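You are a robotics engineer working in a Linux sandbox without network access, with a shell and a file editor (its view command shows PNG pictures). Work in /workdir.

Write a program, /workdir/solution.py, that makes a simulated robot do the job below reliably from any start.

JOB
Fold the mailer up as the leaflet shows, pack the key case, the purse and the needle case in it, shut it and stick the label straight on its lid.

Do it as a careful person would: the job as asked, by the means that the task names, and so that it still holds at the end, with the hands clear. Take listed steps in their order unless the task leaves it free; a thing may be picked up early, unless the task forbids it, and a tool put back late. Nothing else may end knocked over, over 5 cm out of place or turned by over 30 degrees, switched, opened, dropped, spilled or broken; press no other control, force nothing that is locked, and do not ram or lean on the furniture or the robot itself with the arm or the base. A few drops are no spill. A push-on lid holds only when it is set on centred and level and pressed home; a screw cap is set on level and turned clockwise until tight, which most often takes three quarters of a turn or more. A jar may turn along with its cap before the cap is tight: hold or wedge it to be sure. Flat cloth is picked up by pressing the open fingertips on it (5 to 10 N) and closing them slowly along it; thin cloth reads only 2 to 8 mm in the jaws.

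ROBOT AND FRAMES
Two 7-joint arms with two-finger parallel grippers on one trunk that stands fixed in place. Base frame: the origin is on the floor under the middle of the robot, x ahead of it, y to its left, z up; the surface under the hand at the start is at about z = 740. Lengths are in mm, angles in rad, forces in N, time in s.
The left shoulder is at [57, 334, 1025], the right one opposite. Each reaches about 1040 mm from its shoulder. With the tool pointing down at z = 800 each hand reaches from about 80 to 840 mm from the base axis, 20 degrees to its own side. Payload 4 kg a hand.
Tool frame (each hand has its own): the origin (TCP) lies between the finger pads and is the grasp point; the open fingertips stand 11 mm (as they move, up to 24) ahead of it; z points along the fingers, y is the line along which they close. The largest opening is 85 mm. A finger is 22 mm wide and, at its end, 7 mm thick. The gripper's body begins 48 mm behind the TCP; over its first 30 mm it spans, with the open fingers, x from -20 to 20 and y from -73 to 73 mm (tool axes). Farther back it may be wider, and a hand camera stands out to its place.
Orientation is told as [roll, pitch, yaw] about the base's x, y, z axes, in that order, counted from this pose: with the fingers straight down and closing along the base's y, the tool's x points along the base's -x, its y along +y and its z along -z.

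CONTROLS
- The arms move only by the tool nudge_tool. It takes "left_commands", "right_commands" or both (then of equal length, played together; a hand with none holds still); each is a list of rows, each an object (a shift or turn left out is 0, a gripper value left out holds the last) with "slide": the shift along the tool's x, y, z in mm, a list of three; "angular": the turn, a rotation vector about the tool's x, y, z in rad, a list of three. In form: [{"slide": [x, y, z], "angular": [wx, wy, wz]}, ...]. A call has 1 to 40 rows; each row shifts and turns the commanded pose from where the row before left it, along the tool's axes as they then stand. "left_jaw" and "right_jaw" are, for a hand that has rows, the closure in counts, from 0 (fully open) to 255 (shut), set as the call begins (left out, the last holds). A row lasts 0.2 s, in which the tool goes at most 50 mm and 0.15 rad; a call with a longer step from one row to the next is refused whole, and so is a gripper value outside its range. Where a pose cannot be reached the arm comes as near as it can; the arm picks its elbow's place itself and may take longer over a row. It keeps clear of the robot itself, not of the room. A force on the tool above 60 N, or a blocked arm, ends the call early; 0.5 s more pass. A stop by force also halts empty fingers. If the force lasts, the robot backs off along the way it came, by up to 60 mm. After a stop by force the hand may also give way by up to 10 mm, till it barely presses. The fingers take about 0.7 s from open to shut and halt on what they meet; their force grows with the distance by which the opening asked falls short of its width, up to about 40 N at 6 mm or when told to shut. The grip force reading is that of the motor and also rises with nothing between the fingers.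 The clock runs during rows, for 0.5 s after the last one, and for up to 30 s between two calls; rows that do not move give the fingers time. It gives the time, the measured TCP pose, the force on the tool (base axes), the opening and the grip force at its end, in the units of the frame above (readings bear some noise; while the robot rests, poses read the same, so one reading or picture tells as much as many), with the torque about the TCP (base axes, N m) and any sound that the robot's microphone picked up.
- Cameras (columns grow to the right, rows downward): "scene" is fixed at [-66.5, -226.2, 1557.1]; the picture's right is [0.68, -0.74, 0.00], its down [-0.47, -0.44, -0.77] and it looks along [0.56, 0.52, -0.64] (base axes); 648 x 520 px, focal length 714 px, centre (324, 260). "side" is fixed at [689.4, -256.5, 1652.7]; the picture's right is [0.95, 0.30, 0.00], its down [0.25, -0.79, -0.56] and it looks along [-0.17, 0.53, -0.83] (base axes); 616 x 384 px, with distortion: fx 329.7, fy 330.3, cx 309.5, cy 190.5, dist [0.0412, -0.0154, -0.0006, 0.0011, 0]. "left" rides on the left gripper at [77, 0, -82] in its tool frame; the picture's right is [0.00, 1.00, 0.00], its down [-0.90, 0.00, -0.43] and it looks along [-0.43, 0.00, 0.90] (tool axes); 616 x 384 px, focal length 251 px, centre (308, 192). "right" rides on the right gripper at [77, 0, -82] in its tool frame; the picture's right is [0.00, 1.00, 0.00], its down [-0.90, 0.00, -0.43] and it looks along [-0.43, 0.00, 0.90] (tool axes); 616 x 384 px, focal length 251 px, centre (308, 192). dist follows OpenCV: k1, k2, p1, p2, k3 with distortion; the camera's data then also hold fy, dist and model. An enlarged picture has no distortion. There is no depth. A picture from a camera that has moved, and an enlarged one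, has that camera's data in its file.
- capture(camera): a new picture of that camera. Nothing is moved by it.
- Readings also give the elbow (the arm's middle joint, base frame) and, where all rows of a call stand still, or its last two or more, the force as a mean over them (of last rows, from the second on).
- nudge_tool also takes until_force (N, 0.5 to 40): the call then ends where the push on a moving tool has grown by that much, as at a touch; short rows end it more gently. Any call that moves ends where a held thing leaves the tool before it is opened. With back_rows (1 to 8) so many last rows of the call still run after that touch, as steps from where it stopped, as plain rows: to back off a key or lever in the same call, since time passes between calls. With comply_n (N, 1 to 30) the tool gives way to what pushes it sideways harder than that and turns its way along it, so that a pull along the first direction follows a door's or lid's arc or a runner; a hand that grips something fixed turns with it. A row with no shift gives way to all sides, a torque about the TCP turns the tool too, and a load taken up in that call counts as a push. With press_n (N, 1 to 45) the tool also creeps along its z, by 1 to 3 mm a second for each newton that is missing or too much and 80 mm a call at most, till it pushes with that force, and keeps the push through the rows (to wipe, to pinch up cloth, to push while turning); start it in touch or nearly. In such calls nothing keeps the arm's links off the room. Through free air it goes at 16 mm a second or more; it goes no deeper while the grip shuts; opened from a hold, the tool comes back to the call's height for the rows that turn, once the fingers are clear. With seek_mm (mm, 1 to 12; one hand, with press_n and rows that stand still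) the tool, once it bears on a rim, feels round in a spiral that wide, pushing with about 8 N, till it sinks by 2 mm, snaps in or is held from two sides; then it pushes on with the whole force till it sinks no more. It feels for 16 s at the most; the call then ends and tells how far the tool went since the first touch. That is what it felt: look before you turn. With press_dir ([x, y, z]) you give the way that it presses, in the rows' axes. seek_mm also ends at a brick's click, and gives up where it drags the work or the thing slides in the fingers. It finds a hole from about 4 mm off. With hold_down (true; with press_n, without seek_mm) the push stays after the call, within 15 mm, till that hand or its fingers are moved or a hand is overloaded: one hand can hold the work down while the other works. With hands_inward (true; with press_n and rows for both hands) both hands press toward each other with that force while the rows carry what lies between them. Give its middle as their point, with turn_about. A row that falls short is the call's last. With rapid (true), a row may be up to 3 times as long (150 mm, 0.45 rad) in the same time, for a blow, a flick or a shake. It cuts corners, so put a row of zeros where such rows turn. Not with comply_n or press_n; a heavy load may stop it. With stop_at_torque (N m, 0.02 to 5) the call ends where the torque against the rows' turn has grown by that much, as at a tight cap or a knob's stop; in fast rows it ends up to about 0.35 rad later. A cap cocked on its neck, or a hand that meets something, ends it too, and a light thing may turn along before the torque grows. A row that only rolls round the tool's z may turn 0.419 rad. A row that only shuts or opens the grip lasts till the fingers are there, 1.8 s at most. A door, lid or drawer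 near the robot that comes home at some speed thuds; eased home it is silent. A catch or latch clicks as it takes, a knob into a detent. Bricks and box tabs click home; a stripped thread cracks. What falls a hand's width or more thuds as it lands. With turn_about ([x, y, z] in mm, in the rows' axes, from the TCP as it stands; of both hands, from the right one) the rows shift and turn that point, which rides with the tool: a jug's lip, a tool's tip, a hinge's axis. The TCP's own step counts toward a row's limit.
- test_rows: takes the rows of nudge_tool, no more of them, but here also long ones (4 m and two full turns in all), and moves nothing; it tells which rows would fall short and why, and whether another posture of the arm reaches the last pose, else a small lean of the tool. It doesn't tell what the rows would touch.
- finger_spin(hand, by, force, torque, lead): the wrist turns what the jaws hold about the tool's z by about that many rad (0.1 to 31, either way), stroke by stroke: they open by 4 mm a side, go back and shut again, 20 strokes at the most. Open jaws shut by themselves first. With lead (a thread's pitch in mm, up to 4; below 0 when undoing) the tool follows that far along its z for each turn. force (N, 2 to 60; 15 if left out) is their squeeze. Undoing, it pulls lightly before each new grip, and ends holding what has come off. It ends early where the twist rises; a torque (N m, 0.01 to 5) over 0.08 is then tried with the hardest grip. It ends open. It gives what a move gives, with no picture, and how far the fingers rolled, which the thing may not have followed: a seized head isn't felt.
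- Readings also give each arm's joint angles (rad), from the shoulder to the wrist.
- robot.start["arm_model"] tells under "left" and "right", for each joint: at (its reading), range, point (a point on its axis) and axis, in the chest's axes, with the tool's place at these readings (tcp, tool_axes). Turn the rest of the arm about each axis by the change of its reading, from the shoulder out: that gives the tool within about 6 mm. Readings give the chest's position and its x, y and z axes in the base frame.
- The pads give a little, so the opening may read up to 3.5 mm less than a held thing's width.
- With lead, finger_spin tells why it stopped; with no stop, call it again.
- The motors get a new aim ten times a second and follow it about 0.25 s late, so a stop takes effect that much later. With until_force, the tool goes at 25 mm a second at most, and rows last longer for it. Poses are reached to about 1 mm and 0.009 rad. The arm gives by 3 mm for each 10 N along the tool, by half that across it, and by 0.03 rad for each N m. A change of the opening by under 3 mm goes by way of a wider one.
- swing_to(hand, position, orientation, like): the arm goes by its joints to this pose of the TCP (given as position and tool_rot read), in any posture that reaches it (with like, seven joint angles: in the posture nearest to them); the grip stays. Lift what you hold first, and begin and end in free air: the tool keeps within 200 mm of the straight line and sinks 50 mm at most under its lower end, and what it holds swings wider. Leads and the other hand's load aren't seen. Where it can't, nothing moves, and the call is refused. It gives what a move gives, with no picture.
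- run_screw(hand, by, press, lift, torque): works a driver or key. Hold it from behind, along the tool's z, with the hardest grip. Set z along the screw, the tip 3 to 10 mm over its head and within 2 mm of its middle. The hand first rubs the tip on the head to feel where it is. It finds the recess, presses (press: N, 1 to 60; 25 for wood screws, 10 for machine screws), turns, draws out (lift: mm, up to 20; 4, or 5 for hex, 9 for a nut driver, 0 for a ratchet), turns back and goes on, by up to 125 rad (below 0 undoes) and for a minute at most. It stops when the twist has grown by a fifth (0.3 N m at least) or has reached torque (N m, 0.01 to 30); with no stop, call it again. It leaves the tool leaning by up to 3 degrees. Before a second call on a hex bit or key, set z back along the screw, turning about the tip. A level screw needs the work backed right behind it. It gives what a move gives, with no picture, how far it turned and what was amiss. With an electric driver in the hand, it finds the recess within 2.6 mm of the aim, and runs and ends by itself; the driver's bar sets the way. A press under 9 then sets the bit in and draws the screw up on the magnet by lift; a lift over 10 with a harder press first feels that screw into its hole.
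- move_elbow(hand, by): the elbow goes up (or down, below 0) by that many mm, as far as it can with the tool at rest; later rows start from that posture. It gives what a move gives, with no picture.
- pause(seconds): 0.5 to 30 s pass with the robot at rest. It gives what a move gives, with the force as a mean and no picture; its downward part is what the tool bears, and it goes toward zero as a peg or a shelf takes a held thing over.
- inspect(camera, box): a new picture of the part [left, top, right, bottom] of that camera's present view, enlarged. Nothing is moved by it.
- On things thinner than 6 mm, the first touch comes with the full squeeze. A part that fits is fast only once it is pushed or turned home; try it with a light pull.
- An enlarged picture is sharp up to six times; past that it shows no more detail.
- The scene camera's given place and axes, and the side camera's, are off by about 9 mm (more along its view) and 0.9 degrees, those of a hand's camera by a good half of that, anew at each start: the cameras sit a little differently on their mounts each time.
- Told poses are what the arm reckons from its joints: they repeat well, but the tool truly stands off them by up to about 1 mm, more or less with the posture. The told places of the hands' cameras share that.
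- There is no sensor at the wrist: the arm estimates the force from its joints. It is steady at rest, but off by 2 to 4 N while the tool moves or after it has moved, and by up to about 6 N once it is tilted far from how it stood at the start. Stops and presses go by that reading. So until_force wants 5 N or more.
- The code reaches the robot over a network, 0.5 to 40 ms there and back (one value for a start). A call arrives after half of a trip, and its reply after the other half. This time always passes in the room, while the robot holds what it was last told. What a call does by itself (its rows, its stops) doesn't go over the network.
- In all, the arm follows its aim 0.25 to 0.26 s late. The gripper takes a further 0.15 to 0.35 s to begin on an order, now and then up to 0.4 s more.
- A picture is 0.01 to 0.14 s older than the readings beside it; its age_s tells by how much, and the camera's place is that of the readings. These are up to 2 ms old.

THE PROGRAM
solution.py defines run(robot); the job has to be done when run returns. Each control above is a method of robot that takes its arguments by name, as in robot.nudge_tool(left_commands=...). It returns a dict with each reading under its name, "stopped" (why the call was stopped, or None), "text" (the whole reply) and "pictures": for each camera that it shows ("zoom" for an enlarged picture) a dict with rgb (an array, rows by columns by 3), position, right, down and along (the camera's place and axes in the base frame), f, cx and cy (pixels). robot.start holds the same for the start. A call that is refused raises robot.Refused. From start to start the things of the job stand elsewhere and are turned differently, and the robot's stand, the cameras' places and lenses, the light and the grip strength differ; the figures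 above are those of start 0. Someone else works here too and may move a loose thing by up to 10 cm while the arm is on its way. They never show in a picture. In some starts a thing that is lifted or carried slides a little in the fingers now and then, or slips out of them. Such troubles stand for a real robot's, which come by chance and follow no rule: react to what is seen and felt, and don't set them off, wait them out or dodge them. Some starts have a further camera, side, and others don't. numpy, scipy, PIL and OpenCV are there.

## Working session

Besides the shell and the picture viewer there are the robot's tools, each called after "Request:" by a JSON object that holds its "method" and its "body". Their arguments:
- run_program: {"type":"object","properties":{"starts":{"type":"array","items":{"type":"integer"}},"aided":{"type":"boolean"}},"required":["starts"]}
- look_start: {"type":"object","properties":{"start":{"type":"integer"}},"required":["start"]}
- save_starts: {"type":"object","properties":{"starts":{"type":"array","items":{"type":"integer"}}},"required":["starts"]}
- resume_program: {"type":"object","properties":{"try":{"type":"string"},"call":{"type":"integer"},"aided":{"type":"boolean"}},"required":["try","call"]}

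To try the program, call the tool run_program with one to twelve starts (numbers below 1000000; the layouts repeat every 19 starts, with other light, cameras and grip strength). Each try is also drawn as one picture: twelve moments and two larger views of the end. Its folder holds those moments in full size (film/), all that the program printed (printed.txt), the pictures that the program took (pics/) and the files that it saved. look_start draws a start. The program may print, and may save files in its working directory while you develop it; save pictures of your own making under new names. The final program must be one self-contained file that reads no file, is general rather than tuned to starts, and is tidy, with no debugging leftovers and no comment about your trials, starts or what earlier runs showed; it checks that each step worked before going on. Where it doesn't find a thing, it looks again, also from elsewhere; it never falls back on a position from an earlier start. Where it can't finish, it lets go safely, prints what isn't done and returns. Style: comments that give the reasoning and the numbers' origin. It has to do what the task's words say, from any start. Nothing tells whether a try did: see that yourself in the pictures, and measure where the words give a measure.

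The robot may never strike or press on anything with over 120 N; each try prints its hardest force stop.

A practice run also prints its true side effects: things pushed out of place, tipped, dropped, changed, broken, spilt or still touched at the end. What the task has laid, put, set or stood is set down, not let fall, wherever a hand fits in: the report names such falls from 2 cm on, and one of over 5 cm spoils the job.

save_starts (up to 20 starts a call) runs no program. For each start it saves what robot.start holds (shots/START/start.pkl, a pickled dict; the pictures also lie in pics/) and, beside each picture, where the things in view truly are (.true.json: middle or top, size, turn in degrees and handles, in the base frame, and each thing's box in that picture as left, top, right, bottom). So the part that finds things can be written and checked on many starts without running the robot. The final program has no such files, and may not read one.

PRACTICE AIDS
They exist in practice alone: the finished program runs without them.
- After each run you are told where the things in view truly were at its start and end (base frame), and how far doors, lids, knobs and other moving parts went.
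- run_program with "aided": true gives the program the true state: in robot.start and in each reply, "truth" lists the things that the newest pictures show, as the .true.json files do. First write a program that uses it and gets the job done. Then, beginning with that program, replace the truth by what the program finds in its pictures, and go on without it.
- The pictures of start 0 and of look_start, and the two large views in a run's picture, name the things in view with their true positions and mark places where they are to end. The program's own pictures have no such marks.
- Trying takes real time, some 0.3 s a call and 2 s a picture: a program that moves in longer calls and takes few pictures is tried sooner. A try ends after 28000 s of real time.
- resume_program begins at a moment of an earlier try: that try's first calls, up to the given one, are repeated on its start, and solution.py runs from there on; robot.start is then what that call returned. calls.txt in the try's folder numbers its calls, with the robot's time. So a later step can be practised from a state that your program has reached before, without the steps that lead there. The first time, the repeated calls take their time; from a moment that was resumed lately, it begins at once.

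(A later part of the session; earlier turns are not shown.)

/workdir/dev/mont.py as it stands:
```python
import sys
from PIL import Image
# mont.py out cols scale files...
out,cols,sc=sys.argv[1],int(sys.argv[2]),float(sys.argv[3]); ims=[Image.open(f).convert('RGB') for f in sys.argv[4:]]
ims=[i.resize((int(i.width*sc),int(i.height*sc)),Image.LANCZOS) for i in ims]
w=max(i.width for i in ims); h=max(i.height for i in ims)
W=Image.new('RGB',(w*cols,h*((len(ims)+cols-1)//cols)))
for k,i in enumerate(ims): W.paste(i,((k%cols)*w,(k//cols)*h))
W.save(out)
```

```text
truly, at the start (base frame, mm): mailer middle [412.0, 205.0, 741.0], turned -101.0 degrees; key case middle [422.0, 538.0, 748.0], turned 44.0 degrees; mailer inside top [416.0, 204.0, 743.0], turned -101.0 degrees; purse middle [554.0, 427.0, 749.0], turned -57.0 degrees; needle case middle [652.0, 480.0, 748.0], turned 51.0 degrees; label middle [719.0, -3.0, 815.0], turned -98.0 degrees; mailer right inner wall middle [372.0, 1.0, 741.0], turned to 0.0 degrees (shut 90.0, open 0.0); mailer right wall top middle [380.0, 37.0, 741.0], turned to 0.0 degrees (shut 90.0, open 0.0); mailer right outer wall middle [387.0, 75.0, 741.0], turned to 0.0 degrees (shut 90.0, open 0.0); mailer right back ear middle [482.0, 67.0, 741.0], turned to 0.0 degrees (shut 90.0, open 0.0); mailer right front ear middle [296.0, 103.0, 741.0], turned to -0.0 degrees (shut 90.0, open 0.0); mailer left inner wall middle [452.0, 409.0, 741.0], turned to 0.0 degrees (shut 90.0, open 0.0); mailer left wall top middle [445.0, 373.0, 741.0], turned to 0.0 degrees (shut 90.0, open 0.0); mailer right lid wing middle [578.0, 58.0, 741.0], turned to 0.0 degrees (shut 90.0, open 0.0); mailer back wall middle [507.0, 187.0, 741.0], turned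 to -0.0 degrees (shut 90.0, open 0.0); mailer front wall middle [318.0, 223.0, 741.0], turned to 0.0 degrees (shut 90.0, open 0.0)
truly, at the end (base frame, mm): mailer middle [603.0, 237.0, 741.0], turned -92.0 degrees; key case middle [605.0, 235.0, 751.0], turned -2.0 degrees; mailer inside top [607.0, 237.0, 743.0], turned -92.0 degrees; purse middle [604.0, 237.0, 769.0], turned -2.0 degrees; needle case middle [605.0, 235.0, 786.0], turned -2.0 degrees; label middle [605.0, 215.0, 810.0], turned -92.0 degrees; mailer right wall top middle [600.0, 142.0, 810.0], turned to 92.2 degrees (shut 90.0, open 0.0); mailer left wall top middle [606.0, 332.0, 810.0], turned to 90.7 degrees (shut 90.0, open 0.0); mailer right front ear middle [563.0, 143.0, 777.0], turned to 89.5 degrees (shut 90.0, open 0.0); mailer right lid wing middle [601.0, 149.0, 782.0], turned to 88.3 degrees (shut 90.0, open 0.0); mailer right outer wall middle [600.0, 139.0, 776.0], turned to 89.6 degrees (shut 90.0, open 0.0); mailer right inner wall middle [600.0, 145.0, 776.0], turned to 88.0 degrees (shut 90.0, open 0.0); mailer left front ear middle [569.0, 333.0, 777.0], turned to 89.5 degrees (shut 90.0, open 0.0); mailer left lid wing middle [607.0, 325.0, 782.0], turned to 88.1 degrees (shut 90.0, open 0.0); mailer left outer wall middle [606.0, 336.0, 776.0], turned to 89.6 degrees (shut 90.0, open 0.0); mailer left inner wall middle [606.0, 329.0, 776.0], turned to 89.6 degrees (shut 90.0, open 0.0)
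truly, parts that move: mailer right inner wall turns from 90 (shut) to 0 (open) degrees: 0 at the start, 0 to 136.4 on the way, 88 at the end; mailer right wall top turns from 90 (shut) to 0 (open) degrees: 0 at the start, -0.6 to 93.4 on the way, 92.2 at the end; mailer right outer wall turns from 90 (shut) to 0 (open) degrees: 0 at the start, -0.1 to 90.5 on the way, 89.6 at the end; mailer right back ear turns from 90 (shut) to 0 (open) degrees: 0 at the start, -21.4 to 148.7 on the way, 89.6 at the end; mailer right front ear turns from 90 (shut) to 0 (open) degrees: -0 at the start, -16.6 to 148.4 on the way, 89.5 at the end; mailer left inner wall turns from 90 (shut) to 0 (open) degrees: 0 at the start, 0 to 138.4 on the way, 89.6 at the end; mailer left wall top turns from 90 (shut) to 0 (open) degrees: 0 at the start, -0.6 to 93.6 on the way, 90.7 at the end; mailer right lid wing turns from 90 (shut) to 0 (open) degrees: 0 at the start, 0 to 98.4 on the way, 88.3 at the end
The mailer is folded, packed, shut and labelled.

start 116: the program ran to its end; ended at 1069 s after 572 calls; force stops 0; side effects: none; picture: runs/086_start116/film.png
truly, at the start (base frame, mm): mailer middle [451.0, 257.0, 741.0], turned -97.0 degrees; key case middle [398.0, 598.0, 748.0], turned -158.0 degrees; mailer inside top [455.0, 256.0, 743.0], turned -97.0 degrees; purse middle [427.0, 734.0, 749.0], turned -160.0 degrees; needle case middle [673.0, 538.0, 748.0], turned -25.0 degrees; label middle [777.0, 87.0, 815.0], turned -72.0 degrees; mailer left inner wall middle [475.0, 464.0, 741.0], turned to 0.0 degrees (shut 90.0, open 0.0); mailer left wall top middle [471.0, 427.0, 741.0], turned to 0.0 degrees (shut 90.0, open 0.0); mailer right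 inner wall middle [426.0, 50.0, 741.0], turned to 0.0 degrees (shut 90.0, open 0.0); mailer right wall top middle [430.0, 87.0, 741.0], turned to 0.0 degrees (shut 90.0, open 0.0); mailer left front ear middle [371.0, 390.0, 741.0], turned to -0.0 degrees (shut 90.0, open 0.0); mailer right outer wall middle [435.0, 125.0, 741.0], turned to 0.0 degrees (shut 90.0, open 0.0); mailer right front ear middle [342.0, 147.0, 741.0], turned to -0.0 degrees (shut 90.0, open 0.0); mailer left outer wall middle [466.0, 389.0, 741.0], turned to 0.0 degrees (shut 90.0, open 0.0); mailer right back ear middle [530.0, 124.0, 741.0], turned to 0.0 degrees (shut 90.0, open 0.0); mailer left back ear middle [559.0, 367.0, 741.0], turned to 0.0 degrees (shut 90.0, open 0.0)
truly, at the end (base frame, mm): mailer middle [605.0, 236.0, 741.0], turned -94.0 degrees; key case middle [600.0, 232.0, 751.0], turned 177.0 degrees; purse middle [602.0, 233.0, 769.0], turned 178.0 degrees; needle case middle [612.0, 232.0, 786.0], turned -3.0 degrees; label middle [609.0, 215.0, 810.0], turned -94.0 degrees; mailer right wall top middle [598.0, 141.0, 810.0], turned to 91.8 degrees (shut 90.0, open 0.0); mailer right front ear middle [561.0, 143.0, 777.0], turned to 89.5 degrees (shut 90.0, open 0.0); mailer left wall top middle [612.0, 331.0, 810.0], turned to 90.8 degrees (shut 90.0, open 0.0); mailer right lid wing middle [600.0, 148.0, 782.0], turned to 88.2 degrees (shut 90.0, open 0.0); mailer right outer wall middle [598.0, 137.0, 776.0], turned to 89.6 degrees (shut 90.0, open 0.0); mailer right inner wall middle [598.0, 144.0, 776.0], turned to 88.5 degrees (shut 90.0, open 0.0); mailer left front ear middle [575.0, 333.0, 777.0], turned to 89.5 degrees (shut 90.0, open 0.0); mailer left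 lid wing middle [612.0, 323.0, 782.0], turned to 88.7 degrees (shut 90.0, open 0.0); mailer left outer wall middle [612.0, 334.0, 776.0], turned to 89.6 degrees (shut 90.0, open 0.0); mailer left inner wall middle [611.0, 327.0, 776.0], turned to 89.1 degrees (shut 90.0, open 0.0); mailer right back ear middle [631.0, 138.0, 774.0], turned to 89.6 degrees (shut 90.0, open 0.0)
truly, parts that move: mailer left inner wall turns from 90 (shut) to 0 (open) degrees: 0 at the start, 0 to 136.3 on the way, 89.1 at the end; mailer left wall top turns from 90 (shut) to 0 (open) degrees: 0 at the start, -0.5 to 92.7 on the way, 90.8 at the end; mailer right inner wall turns from 90 (shut) to 0 (open) degrees: 0 at the start, 0 to 136.8 on the way, 88.5 at the end; mailer right wall top turns from 90 (shut) to 0 (open) degrees: 0 at the start, -1.2 to 93.1 on the way, 91.8 at the end; mailer left front ear turns from 90 (shut) to 0 (open) degrees: -0 at the start, -14.6 to 150.4 on the way, 89.5 at the end; mailer right outer wall turns from 90 (shut) to 0 (open) degrees: 0 at the start, -0.1 to 90.5 on the way, 89.6 at the end; mailer right front ear turns from 90 (shut) to 0 (open) degrees: -0 at the start, -14.6 to 146.5 on the way, 89.5 at the end; mailer left outer wall turns from 90 (shut) to 0 (open) degrees: 0 at the start, 0 to 90.4 on the way, 89.6 at the end
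The mailer is folded, packed, shut and labelled.

start 117: the program ran to its end; ended at 1075 s after 607 calls; force stops 0; side effects: none; picture: runs/086_start117/film.png
truly, at the start (base frame, mm): mailer middle [409.0, 266.0, 741.0], turned -97.0 degrees; key case middle [376.0, 573.0, 748.0], turned 154.0 degrees; mailer inside top [412.0, 265.0, 743.0], turned -97.0 degrees; purse middle [564.0, 605.0, 749.0], turned 5.0 degrees; needle case middle [296.0, 469.0, 748.0], turned 178.0 degrees; label middle [575.0, 5.0, 815.0], turned -78.0 degrees; mailer right inner wall middle [383.0, 59.0, 741.0], turned to 0.0 degrees (shut 90.0, open 0.0); mailer right wall top middle [388.0, 96.0, 741.0], turned to 0.0 degrees (shut 90.0, open 0.0); mailer right outer wall middle [392.0, 134.0, 741.0], turned to 0.0 degrees (shut 90.0, open 0.0); mailer left inner wall middle [434.0, 472.0, 741.0], turned to 0.0 degrees (shut 90.0, open 0.0); mailer right front ear middle [300.0, 156.0, 741.0], turned to -0.0 degrees (shut 90.0, open 0.0); mailer left wall top middle [429.0, 435.0, 741.0], turned to 0.0 degrees (shut 90.0, open 0.0); mailer right back ear middle [487.0, 133.0, 741.0], turned to 0.0 degrees (shut 90.0, open 0.0); leather gusset middle [493.0, -153.0, 805.0], turned -90.0 degrees; leaflet middle [746.0, 627.0, 873.0], turned -96.0 degrees; mailer left outer wall middle [425.0, 398.0, 741.0], turned to 0.0 degrees (shut 90.0, open 0.0)
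truly, at the end (base frame, mm): mailer middle [604.0, 234.0, 741.0], turned -100.0 degrees; key case middle [603.0, 234.0, 751.0], turned 171.0 degrees; purse middle [605.0, 233.0, 769.0], turned -10.0 degrees; label middle [602.0, 213.0, 810.0], turned -101.0 degrees; mailer right wall top middle [587.0, 141.0, 810.0], turned to 92.9 degrees (shut 90.0, open 0.0); mailer right front ear middle [551.0, 147.0, 777.0], turned to 89.5 degrees (shut 90.0, open 0.0); mailer left wall top middle [620.0, 328.0, 810.0], turned to 91.3 degrees (shut 90.0, open 0.0); mailer right lid wing middle [589.0, 148.0, 782.0], turned to 88.1 degrees (shut 90.0, open 0.0); mailer right outer wall middle [586.0, 137.0, 776.0], turned to 89.6 degrees (shut 90.0, open 0.0); mailer right inner wall middle [587.0, 144.0, 776.0], turned to 87.4 degrees (shut 90.0, open 0.0); mailer lid middle [604.0, 234.0, 808.0], turned to 91.2 degrees (shut 90.0, open 0.0); mailer front wall middle [540.0, 246.0, 776.0], turned to 85.5 degrees (shut 90.0, open 0.0); mailer tuck flap middle [546.0, 245.0, 775.0], turned to 88.3 degrees (shut 90.0, open 0.0); mailer right back ear middle [620.0, 135.0, 774.0], turned to 89.6 degrees (shut 90.0, open 0.0); mailer left front ear middle [584.0, 335.0, 777.0], turned to 89.5 degrees (shut 90.0, open 0.0); mailer left lid wing middle [620.0, 321.0, 782.0], turned to 88.1 degrees (shut 90.0, open 0.0)
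truly, parts that move: mailer right inner wall turns from 90 (shut) to 0 (open) degrees: 0 at the start, 0 to 138.3 on the way, 87.4 at the end; mailer right wall top turns from 90 (shut) to 0 (open) degrees: 0 at the start, -0.4 to 94.4 on the way, 92.9 at the end; mailer right outer wall turns from 90 (shut) to 0 (open) degrees: 0 at the start, -0.1 to 90.5 on the way, 89.6 at the end; mailer left inner wall turns from 90 (shut) to 0 (open) degrees: 0 at the start, 0 to 138.7 on the way, 89.1 at the end; mailer right front ear turns from 90 (shut) to 0 (open) degrees: -0 at the start, -17.5 to 147.4 on the way, 89.5 at the end; mailer left wall top turns from 90 (shut) to 0 (open) degrees: 0 at the start, -0.5 to 94.2 on the way, 91.3 at the end; mailer right back ear turns from 90 (shut) to 0 (open) degrees: 0 at the start, -23.2 to 151.6 on the way, 89.6 at the end; mailer left outer wall turns from 90 (shut) to 0 (open) degrees: 0 at the start, 0 to 90.4 on the way, 89.6 at the end
The mailer is folded, packed, shut and labelled.

start 118: the program ran to its end; ended at 1075 s after 591 calls; force stops 0; side effects: none; picture: runs/086_start118/film.png
truly, at the start (base frame, mm): mailer middle [593.0, 240.0, 741.0], turned -105.0 degrees; key case middle [422.0, 522.0, 748.0], turned 95.0 degrees; mailer inside top [597.0, 239.0, 743.0], turned -105.0 degrees; purse middle [479.0, 633.0, 749.0], turned 39.0 degrees; needle case middle [509.0, 483.0, 748.0], turned -123.0 degrees; label middle [727.0, -20.0, 815.0], turned -127.0 degrees; mailer right front ear middle [471.0, 145.0, 741.0], turned to -0.0 degrees (shut 90.0, open 0.0); mailer right inner wall middle [540.0, 39.0, 741.0], turned to 0.0 degrees (shut 90.0, open 0.0); mailer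 right wall top middle [550.0, 75.0, 741.0], turned to 0.0 degrees (shut 90.0, open 0.0); mailer right outer wall middle [560.0, 111.0, 741.0], turned to 0.0 degrees (shut 90.0, open 0.0); lid middle [30.0, 650.0, 1093.0], turned 0.0 degrees; button tin middle [30.0, 650.0, 1017.0], turned 0.0 degrees; mailer front wall middle [501.0, 264.0, 741.0], turned to 0.0 degrees (shut 90.0, open 0.0); top frame middle [465.0, -255.0, 761.0], turned -90.0 degrees; mailer left front ear middle [533.0, 383.0, 741.0], turned to -0.0 degrees (shut 90.0, open 0.0); mailer right back ear middle [654.0, 97.0, 741.0], turned to 0.0 degrees (shut 90.0, open 0.0)
truly, at the end (base frame, mm): mailer middle [587.0, 239.0, 741.0], turned -92.0 degrees; key case middle [583.0, 239.0, 751.0], turned 179.0 degrees; mailer inside top [591.0, 239.0, 743.0], turned -92.0 degrees; purse middle [585.0, 237.0, 769.0], turned -4.0 degrees; needle case middle [594.0, 237.0, 786.0], turned 179.0 degrees; label middle [606.0, 219.0, 811.0], turned -91.0 degrees; mailer right wall top middle [584.0, 144.0, 810.0], turned to 93.7 degrees (shut 90.0, open 0.0); mailer right front ear middle [548.0, 145.0, 777.0], turned to 89.5 degrees (shut 90.0, open 0.0); mailer left wall top middle [591.0, 334.0, 810.0], turned to 91.1 degrees (shut 90.0, open 0.0); mailer lid middle [588.0, 239.0, 808.0], turned to 91.5 degrees (shut 90.0, open 0.0); mailer right outer wall middle [584.0, 140.0, 776.0], turned to 89.6 degrees (shut 90.0, open 0.0); mailer right lid wing middle [586.0, 151.0, 782.0], turned to 88.2 degrees (shut 90.0, open 0.0); mailer right inner wall middle [584.0, 147.0, 776.0], turned to 86.6 degrees (shut 90.0, open 0.0); mailer left front ear middle [554.0, 335.0, 777.0], turned to 89.5 degrees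 (shut 90.0, open 0.0); mailer left lid wing middle [592.0, 326.0, 782.0], turned to 88.2 degrees (shut 90.0, open 0.0); mailer right back ear middle [618.0, 142.0, 774.0], turned to 89.6 degrees (shut 90.0, open 0.0)
truly, parts that move: mailer right front ear turns from 90 (shut) to 0 (open) degrees: -0 at the start, -18.1 to 148.2 on the way, 89.5 at the end; mailer right inner wall turns from 90 (shut) to 0 (open) degrees: 0 at the start, 0 to 137 on the way, 86.6 at the end; mailer right wall top turns from 90 (shut) to 0 (open) degrees: 0 at the start, -0.4 to 94.3 on the way, 93.7 at the end; mailer right outer wall turns from 90 (shut) to 0 (open) degrees: 0 at the start, -0.1 to 90.5 on the way, 89.6 at the end; mailer front wall turns from 90 (shut) to 0 (open) degrees: 0 at the start, 0 to 143 on the way, 85.6 at the end; mailer left front ear turns from 90 (shut) to 0 (open) degrees: -0 at the start, -18.1 to 148.4 on the way, 89.5 at the end; mailer right back ear turns from 90 (shut) to 0 (open) degrees: 0 at the start, -25.5 to 149.3 on the way, 89.6 at the end; mailer left inner wall turns from 90 (shut) to 0 (open) degrees: 0 at the start, 0 to 138.2 on the way, 89.2 at the end
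Stopped: the label does not lie straight on the lid. Not done: stick the label on.

start 119: the program ran to its end; ended at 1009 s after 557 calls; force stops 0; side effects: none; picture: runs/086_start119/film.png
truly, at the start (base frame, mm): mailer middle [472.0, 286.0, 741.0], turned -111.0 degrees; key case middle [408.0, 636.0, 748.0], turned -71.0 degrees; mailer inside top [476.0, 285.0, 743.0], turned -111.0 degrees; purse middle [308.0, 635.0, 749.0], turned -114.0 degrees; needle case middle [553.0, 682.0, 748.0], turned 176.0 degrees; label middle [587.0, 20.0, 815.0], turned -124.0 degrees; mailer right inner wall middle [398.0, 92.0, 742.0], turned to 0.0 degrees (shut 90.0, open 0.0); mailer right wall top middle [412.0, 126.0, 742.0], turned to 0.0 degrees (shut 90.0, open 0.0); leather gusset middle [543.0, -153.0, 805.0], turned -90.0 degrees; pocket wall middle [484.0, -205.0, 805.0], turned -90.0 degrees; mailer right outer wall middle [425.0, 162.0, 742.0], turned to 0.0 degrees (shut 90.0, open 0.0); top frame middle [365.0, -205.0, 761.0], turned -90.0 degrees; mailer right back ear middle [517.0, 138.0, 742.0], turned to 0.0 degrees (shut 90.0, open 0.0); frame rest middle [365.0, -205.0, 748.0], turned -90.0 degrees; label feeder middle [617.0, -1.0, 777.0], turned -124.0 degrees; mailer right front ear middle [340.0, 205.0, 741.0], turned to -0.0 degrees (shut 90.0, open 0.0)
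truly, at the end (base frame, mm): mailer middle [608.0, 234.0, 741.0], turned -92.0 degrees; key case middle [603.0, 235.0, 751.0], turned -1.0 degrees; mailer inside top [612.0, 234.0, 743.0], turned -92.0 degrees; purse middle [604.0, 234.0, 769.0], turned 180.0 degrees; needle case middle [609.0, 232.0, 786.0], turned 178.0 degrees; label middle [609.0, 215.0, 810.0], turned -92.0 degrees; mailer right wall top middle [605.0, 139.0, 810.0], turned to 92.8 degrees (shut 90.0, open 0.0); mailer left wall top middle [611.0, 329.0, 810.0], turned to 91.5 degrees (shut 90.0, open 0.0); mailer right front ear middle [569.0, 140.0, 777.0], turned to 89.5 degrees (shut 90.0, open 0.0); mailer right lid wing middle [607.0, 146.0, 782.0], turned to 88.1 degrees (shut 90.0, open 0.0); label feeder middle [615.0, -2.0, 777.0], turned -123.0 degrees; mailer right outer wall middle [605.0, 135.0, 776.0], turned to 89.6 degrees (shut 90.0, open 0.0); mailer right inner wall middle [605.0, 142.0, 776.0], turned to 87.5 degrees (shut 90.0, open 0.0); mailer left front ear middle [574.0, 330.0, 777.0], turned to 89.5 degrees (shut 90.0, open 0.0); mailer left lid wing middle [612.0, 322.0, 782.0], turned to 88.1 degrees (shut 90.0, open 0.0); mailer left outer wall middle [611.0, 332.0, 776.0], turned to 89.6 degrees (shut 90.0, open 0.0)
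truly, parts that move: mailer right inner wall turns from 90 (shut) to 0 (open) degrees: 0 at the start, 0 to 137.2 on the way, 87.5 at the end; mailer right wall top turns from 90 (shut) to 0 (open) degrees: 0 at the start, -0.5 to 94.2 on the way, 92.8 at the end; mailer right outer wall turns from 90 (shut) to 0 (open) degrees: 0 at the start, -0.1 to 90.8 on the way, 89.6 at the end; mailer right back ear turns from 90 (shut) to 0 (open) degrees: 0 at the start, -23.3 to 151 on the way, 89.6 at the end; mailer right front ear turns from 90 (shut) to 0 (open) degrees: -0 at the start, -18 to 148.7 on the way, 89.5 at the end; mailer left front ear turns from 90 (shut) to 0 (open) degrees: 0 at the start, -18 to 147.6 on the way, 89.5 at the end; mailer left inner wall turns from 90 (shut) to 0 (open) degrees: 0 at the start, 0 to 134.8 on the way, 88.9 at the end; mailer left wall top turns from 90 (shut) to 0 (open) degrees: 0 at the start, -0.5 to 94.4 on the way, 91.5 at the end
The mailer is folded, packed, shut and labelled.

start 120: the program ran to its end; ended at 1067 s after 584 calls; force stops 0; side effects: none; picture: runs/086_start120/film.png
truly, at the start (base frame, mm): mailer middle [474.0, 230.0, 741.0], turned -85.0 degrees; key case middle [637.0, 472.0, 748.0], turned -154.0 degrees; mailer inside top [477.0, 230.0, 743.0], turned -85.0 degrees; purse middle [513.0, 636.0, 749.0], turned 64.0 degrees; needle case middle [501.0, 528.0, 748.0], turned -105.0 degrees; label middle [733.0, -69.0, 815.0], turned -87.0 degrees; mailer right front ear middle [390.0, 99.0, 741.0], turned to -0.0 degrees (shut 90.0, open 0.0); mailer right inner wall middle [492.0, 22.0, 741.0], turned to 0.0 degrees (shut 90.0, open 0.0); mailer right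 wall top middle [488.0, 60.0, 741.0], turned to 0.0 degrees (shut 90.0, open 0.0); mailer right outer wall middle [485.0, 97.0, 741.0], turned to 0.0 degrees (shut 90.0, open 0.0); mailer left inner wall middle [455.0, 437.0, 741.0], turned to 0.0 degrees (shut 90.0, open 0.0); mailer front wall middle [378.0, 221.0, 741.0], turned to 0.0 degrees (shut 90.0, open 0.0); mailer right back ear middle [579.0, 116.0, 741.0], turned to 0.0 degrees (shut 90.0, open 0.0); mailer left wall top middle [459.0, 400.0, 741.0], turned to 0.0 degrees (shut 90.0, open 0.0); top frame middle [465.0, -255.0, 761.0], turned -90.0 degrees; mailer left outer wall middle [462.0, 362.0, 741.0], turned to 0.0 degrees (shut 90.0, open 0.0)
truly, at the end (base frame, mm): mailer middle [604.0, 232.0, 741.0], turned -91.0 degrees; key case middle [604.0, 230.0, 751.0], turned 180.0 degrees; mailer inside top [608.0, 232.0, 743.0], turned -91.0 degrees; purse middle [605.0, 230.0, 769.0], turned -1.0 degrees; needle case middle [610.0, 234.0, 786.0], turned 178.0 degrees; label middle [606.0, 212.0, 810.0], turned -91.0 degrees; mailer right wall top middle [602.0, 137.0, 810.0], turned to 93.0 degrees (shut 90.0, open 0.0); mailer left wall top middle [607.0, 327.0, 810.0], turned to 90.9 degrees (shut 90.0, open 0.0); mailer right front ear middle [566.0, 138.0, 777.0], turned to 89.5 degrees (shut 90.0, open 0.0); mailer right lid wing middle [603.0, 145.0, 782.0], turned to 88.1 degrees (shut 90.0, open 0.0); mailer right outer wall middle [602.0, 134.0, 776.0], turned to 89.6 degrees (shut 90.0, open 0.0); mailer right inner wall middle [602.0, 140.0, 776.0], turned to 87.3 degrees (shut 90.0, open 0.0); mailer left front ear middle [570.0, 328.0, 777.0], turned to 89.5 degrees (shut 90.0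, open 0.0); mailer left lid wing middle [608.0, 320.0, 782.0], turned to 88.1 degrees (shut 90.0, open 0.0); mailer front wall middle [540.0, 234.0, 776.0], turned to 85.7 degrees (shut 90.0, open 0.0); mailer left outer wall middle [607.0, 331.0, 776.0], turned to 89.6 degrees (shut 90.0, open 0.0)
truly, parts that move: mailer right front ear turns from 90 (shut) to 0 (open) degrees: -0 at the start, -20.1 to 149.1 on the way, 89.5 at the end; mailer right inner wall turns from 90 (shut) to 0 (open) degrees: 0 at the start, 0 to 138.1 on the way, 87.3 at the end; mailer right wall top turns from 90 (shut) to 0 (open) degrees: 0 at the start, -0.7 to 94.5 on the way, 93 at the end; mailer right outer wall turns from 90 (shut) to 0 (open) degrees: 0 at the start, -0.1 to 90.5 on the way, 89.6 at the end; mailer left inner wall turns from 90 (shut) to 0 (open) degrees: 0 at the start, 0 to 137.7 on the way, 89.5 at the end; mailer front wall turns from 90 (shut) to 0 (open) degrees: 0 at the start, 0 to 143.7 on the way, 85.7 at the end; mailer right back ear turns from 90 (shut) to 0 (open) degrees: 0 at the start, -23.2 to 151.8 on the way, 89.6 at the end; mailer left wall top turns from 90 (shut) to 0 (open) degrees: 0 at the start, -0.6 to 94 on the way, 90.9 at the end
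The mailer is folded, packed, shut and labelled.

start 121: the program ran to its end; ended at 554 s after 284 calls; force stops 0; side effects: none; picture: runs/086_start121/film.png
truly, at the start (base frame, mm): mailer middle [446.0, 264.0, 741.0], turned 30.0 degrees; key case middle [495.0, 624.0, 748.0], turned -154.0 degrees; mailer inside top [444.0, 267.0, 743.0], turned 30.0 degrees; purse middle [650.0, 711.0, 749.0], turned 152.0 degrees; needle case middle [645.0, 597.0, 748.0], turned -52.0 degrees; label middle [583.0, -4.0, 815.0], turned -73.0 degrees; mailer left front ear middle [388.0, 120.0, 741.0], turned to -0.0 degrees (shut 90.0, open 0.0); mailer right lid wing middle [449.0, 485.0, 741.0], turned to 0.0 degrees (shut 90.0, open 0.0); mailer left wall top middle [298.0, 178.0, 741.0], turned to -0.0 degrees (shut 90.0, open 0.0); mailer left inner wall middle [266.0, 160.0, 741.0], turned to -0.0 degrees (shut 90.0, open 0.0); mailer left outer wall middle [331.0, 197.0, 741.0], turned to -0.0 degrees (shut 90.0, open 0.0); mailer right back ear middle [505.0, 407.0, 741.0], turned to 0.0 degrees (shut 90.0, open 0.0); mailer front wall middle [494.0, 181.0, 741.0], turned to 0.0 degrees (shut 90.0, open 0.0); label feeder middle [618.0, 6.0, 777.0], turned -73.0 degrees; top frame middle [415.0, -205.0, 761.0], turned -90.0 degrees; mailer tuck flap middle [306.0, 507.0, 741.0], turned to -0.0 degrees (shut 90.0, open 0.0)
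truly, at the end (base frame, mm): mailer middle [461.0, 351.0, 741.0], turned -98.0 degrees; key case middle [486.0, 680.0, 748.0], turned -90.0 degrees; mailer inside top [465.0, 351.0, 743.0], turned -98.0 degrees; purse middle [650.0, 711.0, 749.0], turned 152.0 degrees; needle case middle [645.0, 597.0, 748.0], turned -52.0 degrees; label middle [583.0, -4.0, 815.0], turned -73.0 degrees; mailer tuck flap middle [534.0, 341.0, 960.0], turned to 10.6 degrees (shut 90.0, open 0.0); mailer left lid wing middle [549.0, 453.0, 870.0], turned to 0.2 degrees (shut 90.0, open 0.0); mailer lid middle [533.0, 341.0, 870.0], turned to 0.6 degrees (shut 90.0, open 0.0); mailer right lid wing middle [517.0, 229.0, 870.0], turned to 0.3 degrees (shut 90.0, open 0.0); mailer left front ear middle [438.0, 452.0, 777.0], turned to 86.5 degrees (shut 90.0, open 0.0); mailer left back ear middle [511.0, 442.0, 777.0], turned to 86.3 degrees (shut 90.0, open 0.0); mailer front wall middle [397.0, 361.0, 776.0], turned to 84.7 degrees (shut 90.0, open 0.0); mailer back wall middle [525.0, 342.0, 776.0], turned to 84.7 degrees (shut 90.0, open 0.0); mailer right inner wall middle [431.0, 145.0, 742.0], turned to 0.2 degrees (shut 90.0, open 0.0); mailer left outer wall middle [480.0, 483.0, 742.0], turned to 0.1 degrees (shut 90.0, open 0.0)
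truly, parts that move: mailer left front ear turns from 90 (shut) to 0 (open) degrees: -0 at the start, -18 to 146.9 on the way, 86.5 at the end; mailer right lid wing turns from 90 (shut) to 0 (open) degrees: 0 at the start, 0 to 0.4 on the way, 0.3 at the end; mailer left wall top turns from 90 (shut) to 0 (open) degrees: -0 at the start, -0 to 0.3 on the way, 0 at the end; mailer left inner wall turns from 90 (shut) to 0 (open) degrees: -0 at the start, -0.1 to -0 on the way, -0.1 at the end; mailer left outer wall turns from 90 (shut) to 0 (open) degrees: -0 at the start, -0 to 0.4 on the way, 0.1 at the end; mailer right back ear turns from 90 (shut) to 0 (open) degrees: 0 at the start, -22.3 to 152.8 on the way, 90.3 at the end; mailer front wall turns from 90 (shut) to 0 (open) degrees: 0 at the start, 0 to 143 on the way, 84.7 at the end; mailer tuck flap turns from 90 (shut) to 0 (open) degrees: -0 at the start, -13.9 to 89.9 on the way, 10.6 at the end
Stopped: the right inner panel would not lift. Not done: fold and lock the side walls; pack the three things; turn the wings in; shut the lid; stick the label on.

start 122: the program ran to its end; ended at 1030 s after 583 calls; force stops 0; side effects: none; picture: runs/086_start122/film.png
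truly, at the start (base frame, mm): mailer middle [372.0, 331.0, 741.0], turned -105.0 degrees; key case middle [326.0, 596.0, 748.0], turned -96.0 degrees; mailer inside top [375.0, 330.0, 743.0], turned -105.0 degrees; purse middle [603.0, 492.0, 749.0], turned -64.0 degrees; needle case middle [460.0, 751.0, 748.0], turned -81.0 degrees; label middle [668.0, 40.0, 815.0], turned -59.0 degrees; mailer right back ear middle [432.0, 188.0, 741.0], turned to 0.0 degrees (shut 90.0, open 0.0); mailer right lid wing middle [528.0, 173.0, 741.0], turned to 0.0 degrees (shut 90.0, open 0.0); mailer right inner wall middle [319.0, 129.0, 741.0], turned to 0.0 degrees (shut 90.0, open 0.0); mailer right wall top middle [328.0, 165.0, 741.0], turned to 0.0 degrees (shut 90.0, open 0.0); mailer left front ear middle [311.0, 473.0, 741.0], turned to -0.0 degrees (shut 90.0, open 0.0); mailer right outer wall middle [338.0, 202.0, 741.0], turned to 0.0 degrees (shut 90.0, open 0.0); mailer left outer wall middle [405.0, 459.0, 741.0], turned to 0.0 degrees (shut 90.0, open 0.0); mailer left wall top middle [415.0, 496.0, 741.0], turned to 0.0 degrees (shut 90.0, open 0.0); mailer left inner wall middle [424.0, 532.0, 741.0], turned to 0.0 degrees (shut 90.0, open 0.0); leather gusset middle [543.0, -153.0, 805.0], turned -90.0 degrees
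truly, at the end (base frame, mm): mailer middle [603.0, 256.0, 741.0], turned -94.0 degrees; key case middle [599.0, 255.0, 751.0], turned 176.0 degrees; mailer inside top [607.0, 256.0, 743.0], turned -94.0 degrees; purse middle [604.0, 254.0, 769.0], turned -5.0 degrees; label middle [604.0, 235.0, 810.0], turned -94.0 degrees; mailer right wall top middle [596.0, 162.0, 810.0], turned to 93.0 degrees (shut 90.0, open 0.0); mailer right front ear middle [560.0, 164.0, 777.0], turned to 89.5 degrees (shut 90.0, open 0.0); mailer left wall top middle [611.0, 351.0, 810.0], turned to 91.5 degrees (shut 90.0, open 0.0); mailer right lid wing middle [598.0, 169.0, 782.0], turned to 88.1 degrees (shut 90.0, open 0.0); mailer right outer wall middle [596.0, 158.0, 776.0], turned to 89.6 degrees (shut 90.0, open 0.0); mailer right inner wall middle [596.0, 165.0, 776.0], turned to 87.4 degrees (shut 90.0, open 0.0); mailer left front ear middle [574.0, 354.0, 777.0], turned to 89.5 degrees (shut 90.0, open 0.0); mailer left lid wing middle [611.0, 344.0, 782.0], turned to 88.5 degrees (shut 90.0, open 0.0); mailer left outer wall middle [611.0, 355.0, 776.0], turned to 89.6 degrees (shut 90.0, open 0.0); mailer left inner wall middle [610.0, 348.0, 776.0], turned to 88.5 degrees (shut 90.0, open 0.0); mailer front wall middle [539.0, 261.0, 776.0], turned to 85.6 degrees (shut 90.0, open 0.0)
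truly, parts that move: mailer right back ear turns from 90 (shut) to 0 (open) degrees: 0 at the start, -21.8 to 152.2 on the way, 89.6 at the end; mailer right lid wing turns from 90 (shut) to 0 (open) degrees: 0 at the start, -0.3 to 96.1 on the way, 88.1 at the end; mailer right inner wall turns from 90 (shut) to 0 (open) degrees: 0 at the start, 0 to 140 on the way, 87.4 at the end; mailer right wall top turns from 90 (shut) to 0 (open) degrees: 0 at the start, -0.5 to 94.4 on the way, 93 at the end; mailer left front ear turns from 90 (shut) to 0 (open) degrees: -0 at the start, -19.5 to 146.7 on the way, 89.5 at the end; mailer right outer wall turns from 90 (shut) to 0 (open) degrees: 0 at the start, -0.1 to 90.5 on the way, 89.6 at the end; mailer left outer wall turns from 90 (shut) to 0 (open) degrees: 0 at the start, -0.1 to 90.4 on the way, 89.6 at the end; mailer left wall top turns from 90 (shut) to 0 (open) degrees: 0 at the start, -0.5 to 94 on the way, 91.5 at the end
The mailer is folded, packed, shut and labelled.

start 123: the program ran to its end; ended at 1050 s after 558 calls; force stops 0; side effects: none; picture: runs/086_start123/film.png
truly, at the start (base frame, mm): mailer middle [527.0, 213.0, 741.0], turned -120.0 degrees; key case middle [479.0, 590.0, 748.0], turned 115.0 degrees; mailer inside top [530.0, 211.0, 743.0], turned -120.0 degrees; purse middle [714.0, 549.0, 749.0], turned -86.0 degrees; needle case middle [614.0, 547.0, 748.0], turned -40.0 degrees; label middle [695.0, -71.0, 815.0], turned -91.0 degrees; mailer right inner wall middle [422.0, 33.0, 741.0], turned to 0.0 degrees (shut 90.0, open 0.0); mailer right wall top middle [441.0, 65.0, 741.0], turned to 0.0 degrees (shut 90.0, open 0.0); mailer right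 outer wall middle [460.0, 98.0, 741.0], turned to 0.0 degrees (shut 90.0, open 0.0); mailer right front ear middle [383.0, 155.0, 741.0], turned to -0.0 degrees (shut 90.0, open 0.0); button tin middle [30.0, 650.0, 1017.0], turned 0.0 degrees; lid middle [30.0, 650.0, 1093.0], turned 0.0 degrees; mailer left front ear middle [507.0, 366.0, 741.0], turned to -0.0 degrees (shut 90.0, open 0.0); mailer right back ear middle [547.0, 59.0, 741.0], turned to 0.0 degrees (shut 90.0, open 0.0); mailer front wall middle [444.0, 261.0, 741.0], turned to 0.0 degrees (shut 90.0, open 0.0); mailer right lid wing middle [635.0, 19.0, 741.0], turned to 0.0 degrees (shut 90.0, open 0.0)
truly, at the end (base frame, mm): mailer middle [601.0, 236.0, 741.0], turned -93.0 degrees; key case middle [602.0, 234.0, 751.0], turned -4.0 degrees; mailer inside top [605.0, 236.0, 743.0], turned -93.0 degrees; purse middle [603.0, 238.0, 769.0], turned 178.0 degrees; needle case middle [603.0, 237.0, 786.0], turned -4.0 degrees; label middle [602.0, 216.0, 810.0], turned -94.0 degrees; mailer right wall top middle [596.0, 141.0, 810.0], turned to 92.7 degrees (shut 90.0, open 0.0); mailer left wall top middle [607.0, 331.0, 810.0], turned to 91.0 degrees (shut 90.0, open 0.0); mailer right front ear middle [560.0, 143.0, 777.0], turned to 89.5 degrees (shut 90.0, open 0.0); mailer right lid wing middle [598.0, 148.0, 782.0], turned to 88.2 degrees (shut 90.0, open 0.0); mailer right outer wall middle [596.0, 137.0, 776.0], turned to 89.6 degrees (shut 90.0, open 0.0); mailer right inner wall middle [596.0, 144.0, 776.0], turned to 87.6 degrees (shut 90.0, open 0.0); mailer left front ear middle [571.0, 333.0, 777.0], turned to 89.5 degrees (shut 90.0, open 0.0); mailer left lid wing middle [608.0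, 323.0, 782.0], turned to 88.1 degrees (shut 90.0, open 0.0); mailer front wall middle [538.0, 239.0, 776.0], turned to 85.7 degrees (shut 90.0, open 0.0); mailer left outer wall middle [607.0, 334.0, 776.0], turned to 89.6 degrees (shut 90.0, open 0.0)
truly, parts that move: mailer right inner wall turns from 90 (shut) to 0 (open) degrees: 0 at the start, 0 to 138.6 on the way, 87.6 at the end; mailer right wall top turns from 90 (shut) to 0 (open) degrees: 0 at the start, -0.4 to 94.1 on the way, 92.7 at the end; mailer right outer wall turns from 90 (shut) to 0 (open) degrees: 0 at the start, -0.1 to 90.5 on the way, 89.6 at the end; mailer right front ear turns from 90 (shut) to 0 (open) degrees: -0 at the start, -21.2 to 148.9 on the way, 89.5 at the end; mailer left front ear turns from 90 (shut) to 0 (open) degrees: -0 at the start, -21.2 to 147.3 on the way, 89.5 at the end; mailer right back ear turns from 90 (shut) to 0 (open) degrees: 0 at the start, -25.5 to 147.8 on the way, 89.6 at the end; mailer front wall turns from 90 (shut) to 0 (open) degrees: 0 at the start, 0 to 144.2 on the way, 85.7 at the end; mailer right lid wing turns from 90 (shut) to 0 (open) degrees: 0 at the start, 0 to 97.8 on the way, 88.2 at the end
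The mailer is folded, packed, shut and labelled.
```

```bash
cd /workdir; ls runs/086_start121/pics | grep png | tr '\n' ' '; echo; ls runs/086_start118/pics | grep png | tail -16| tr '\n' ' '; F=$(ls runs/086_start121/pics/*.png | tail -12); python dev/mont.py tmp/m.png 3 1 $F; F=$(ls runs/086_start118/pics/*.png | tail -9); python dev/mont.py tmp/m2.png 3 1 $F
```

```text
000_left.png 000_right.png 000_scene.png 000_side.png 003_left.png 005_right.png 012_left.png 015_right.png 019_left.png 022_left.png 027_left.png 046_left.png 049_left.png 061_left.png 073_left.png 087_left.png 094_left.png 098_right.png 108_left.png 112_right.png 121_left.png 130_left.png 138_left.png 147_left.png 156_left.png 183_left.png 203_left.png 230_left.png 238_left.png 267_right.png 276_right.png 291_right.png 299_right.png 307_right.png 314_right.png 322_right.png 
535_left.png 537_right.png 543_left.png 545_right.png 549_left.png 563_left.png 565_right.png 574_left.png 581_left.png 583_right.png 592_left.png 596_left.png 601_left.png 637_left.png 640_left.png 643_left.png 
```

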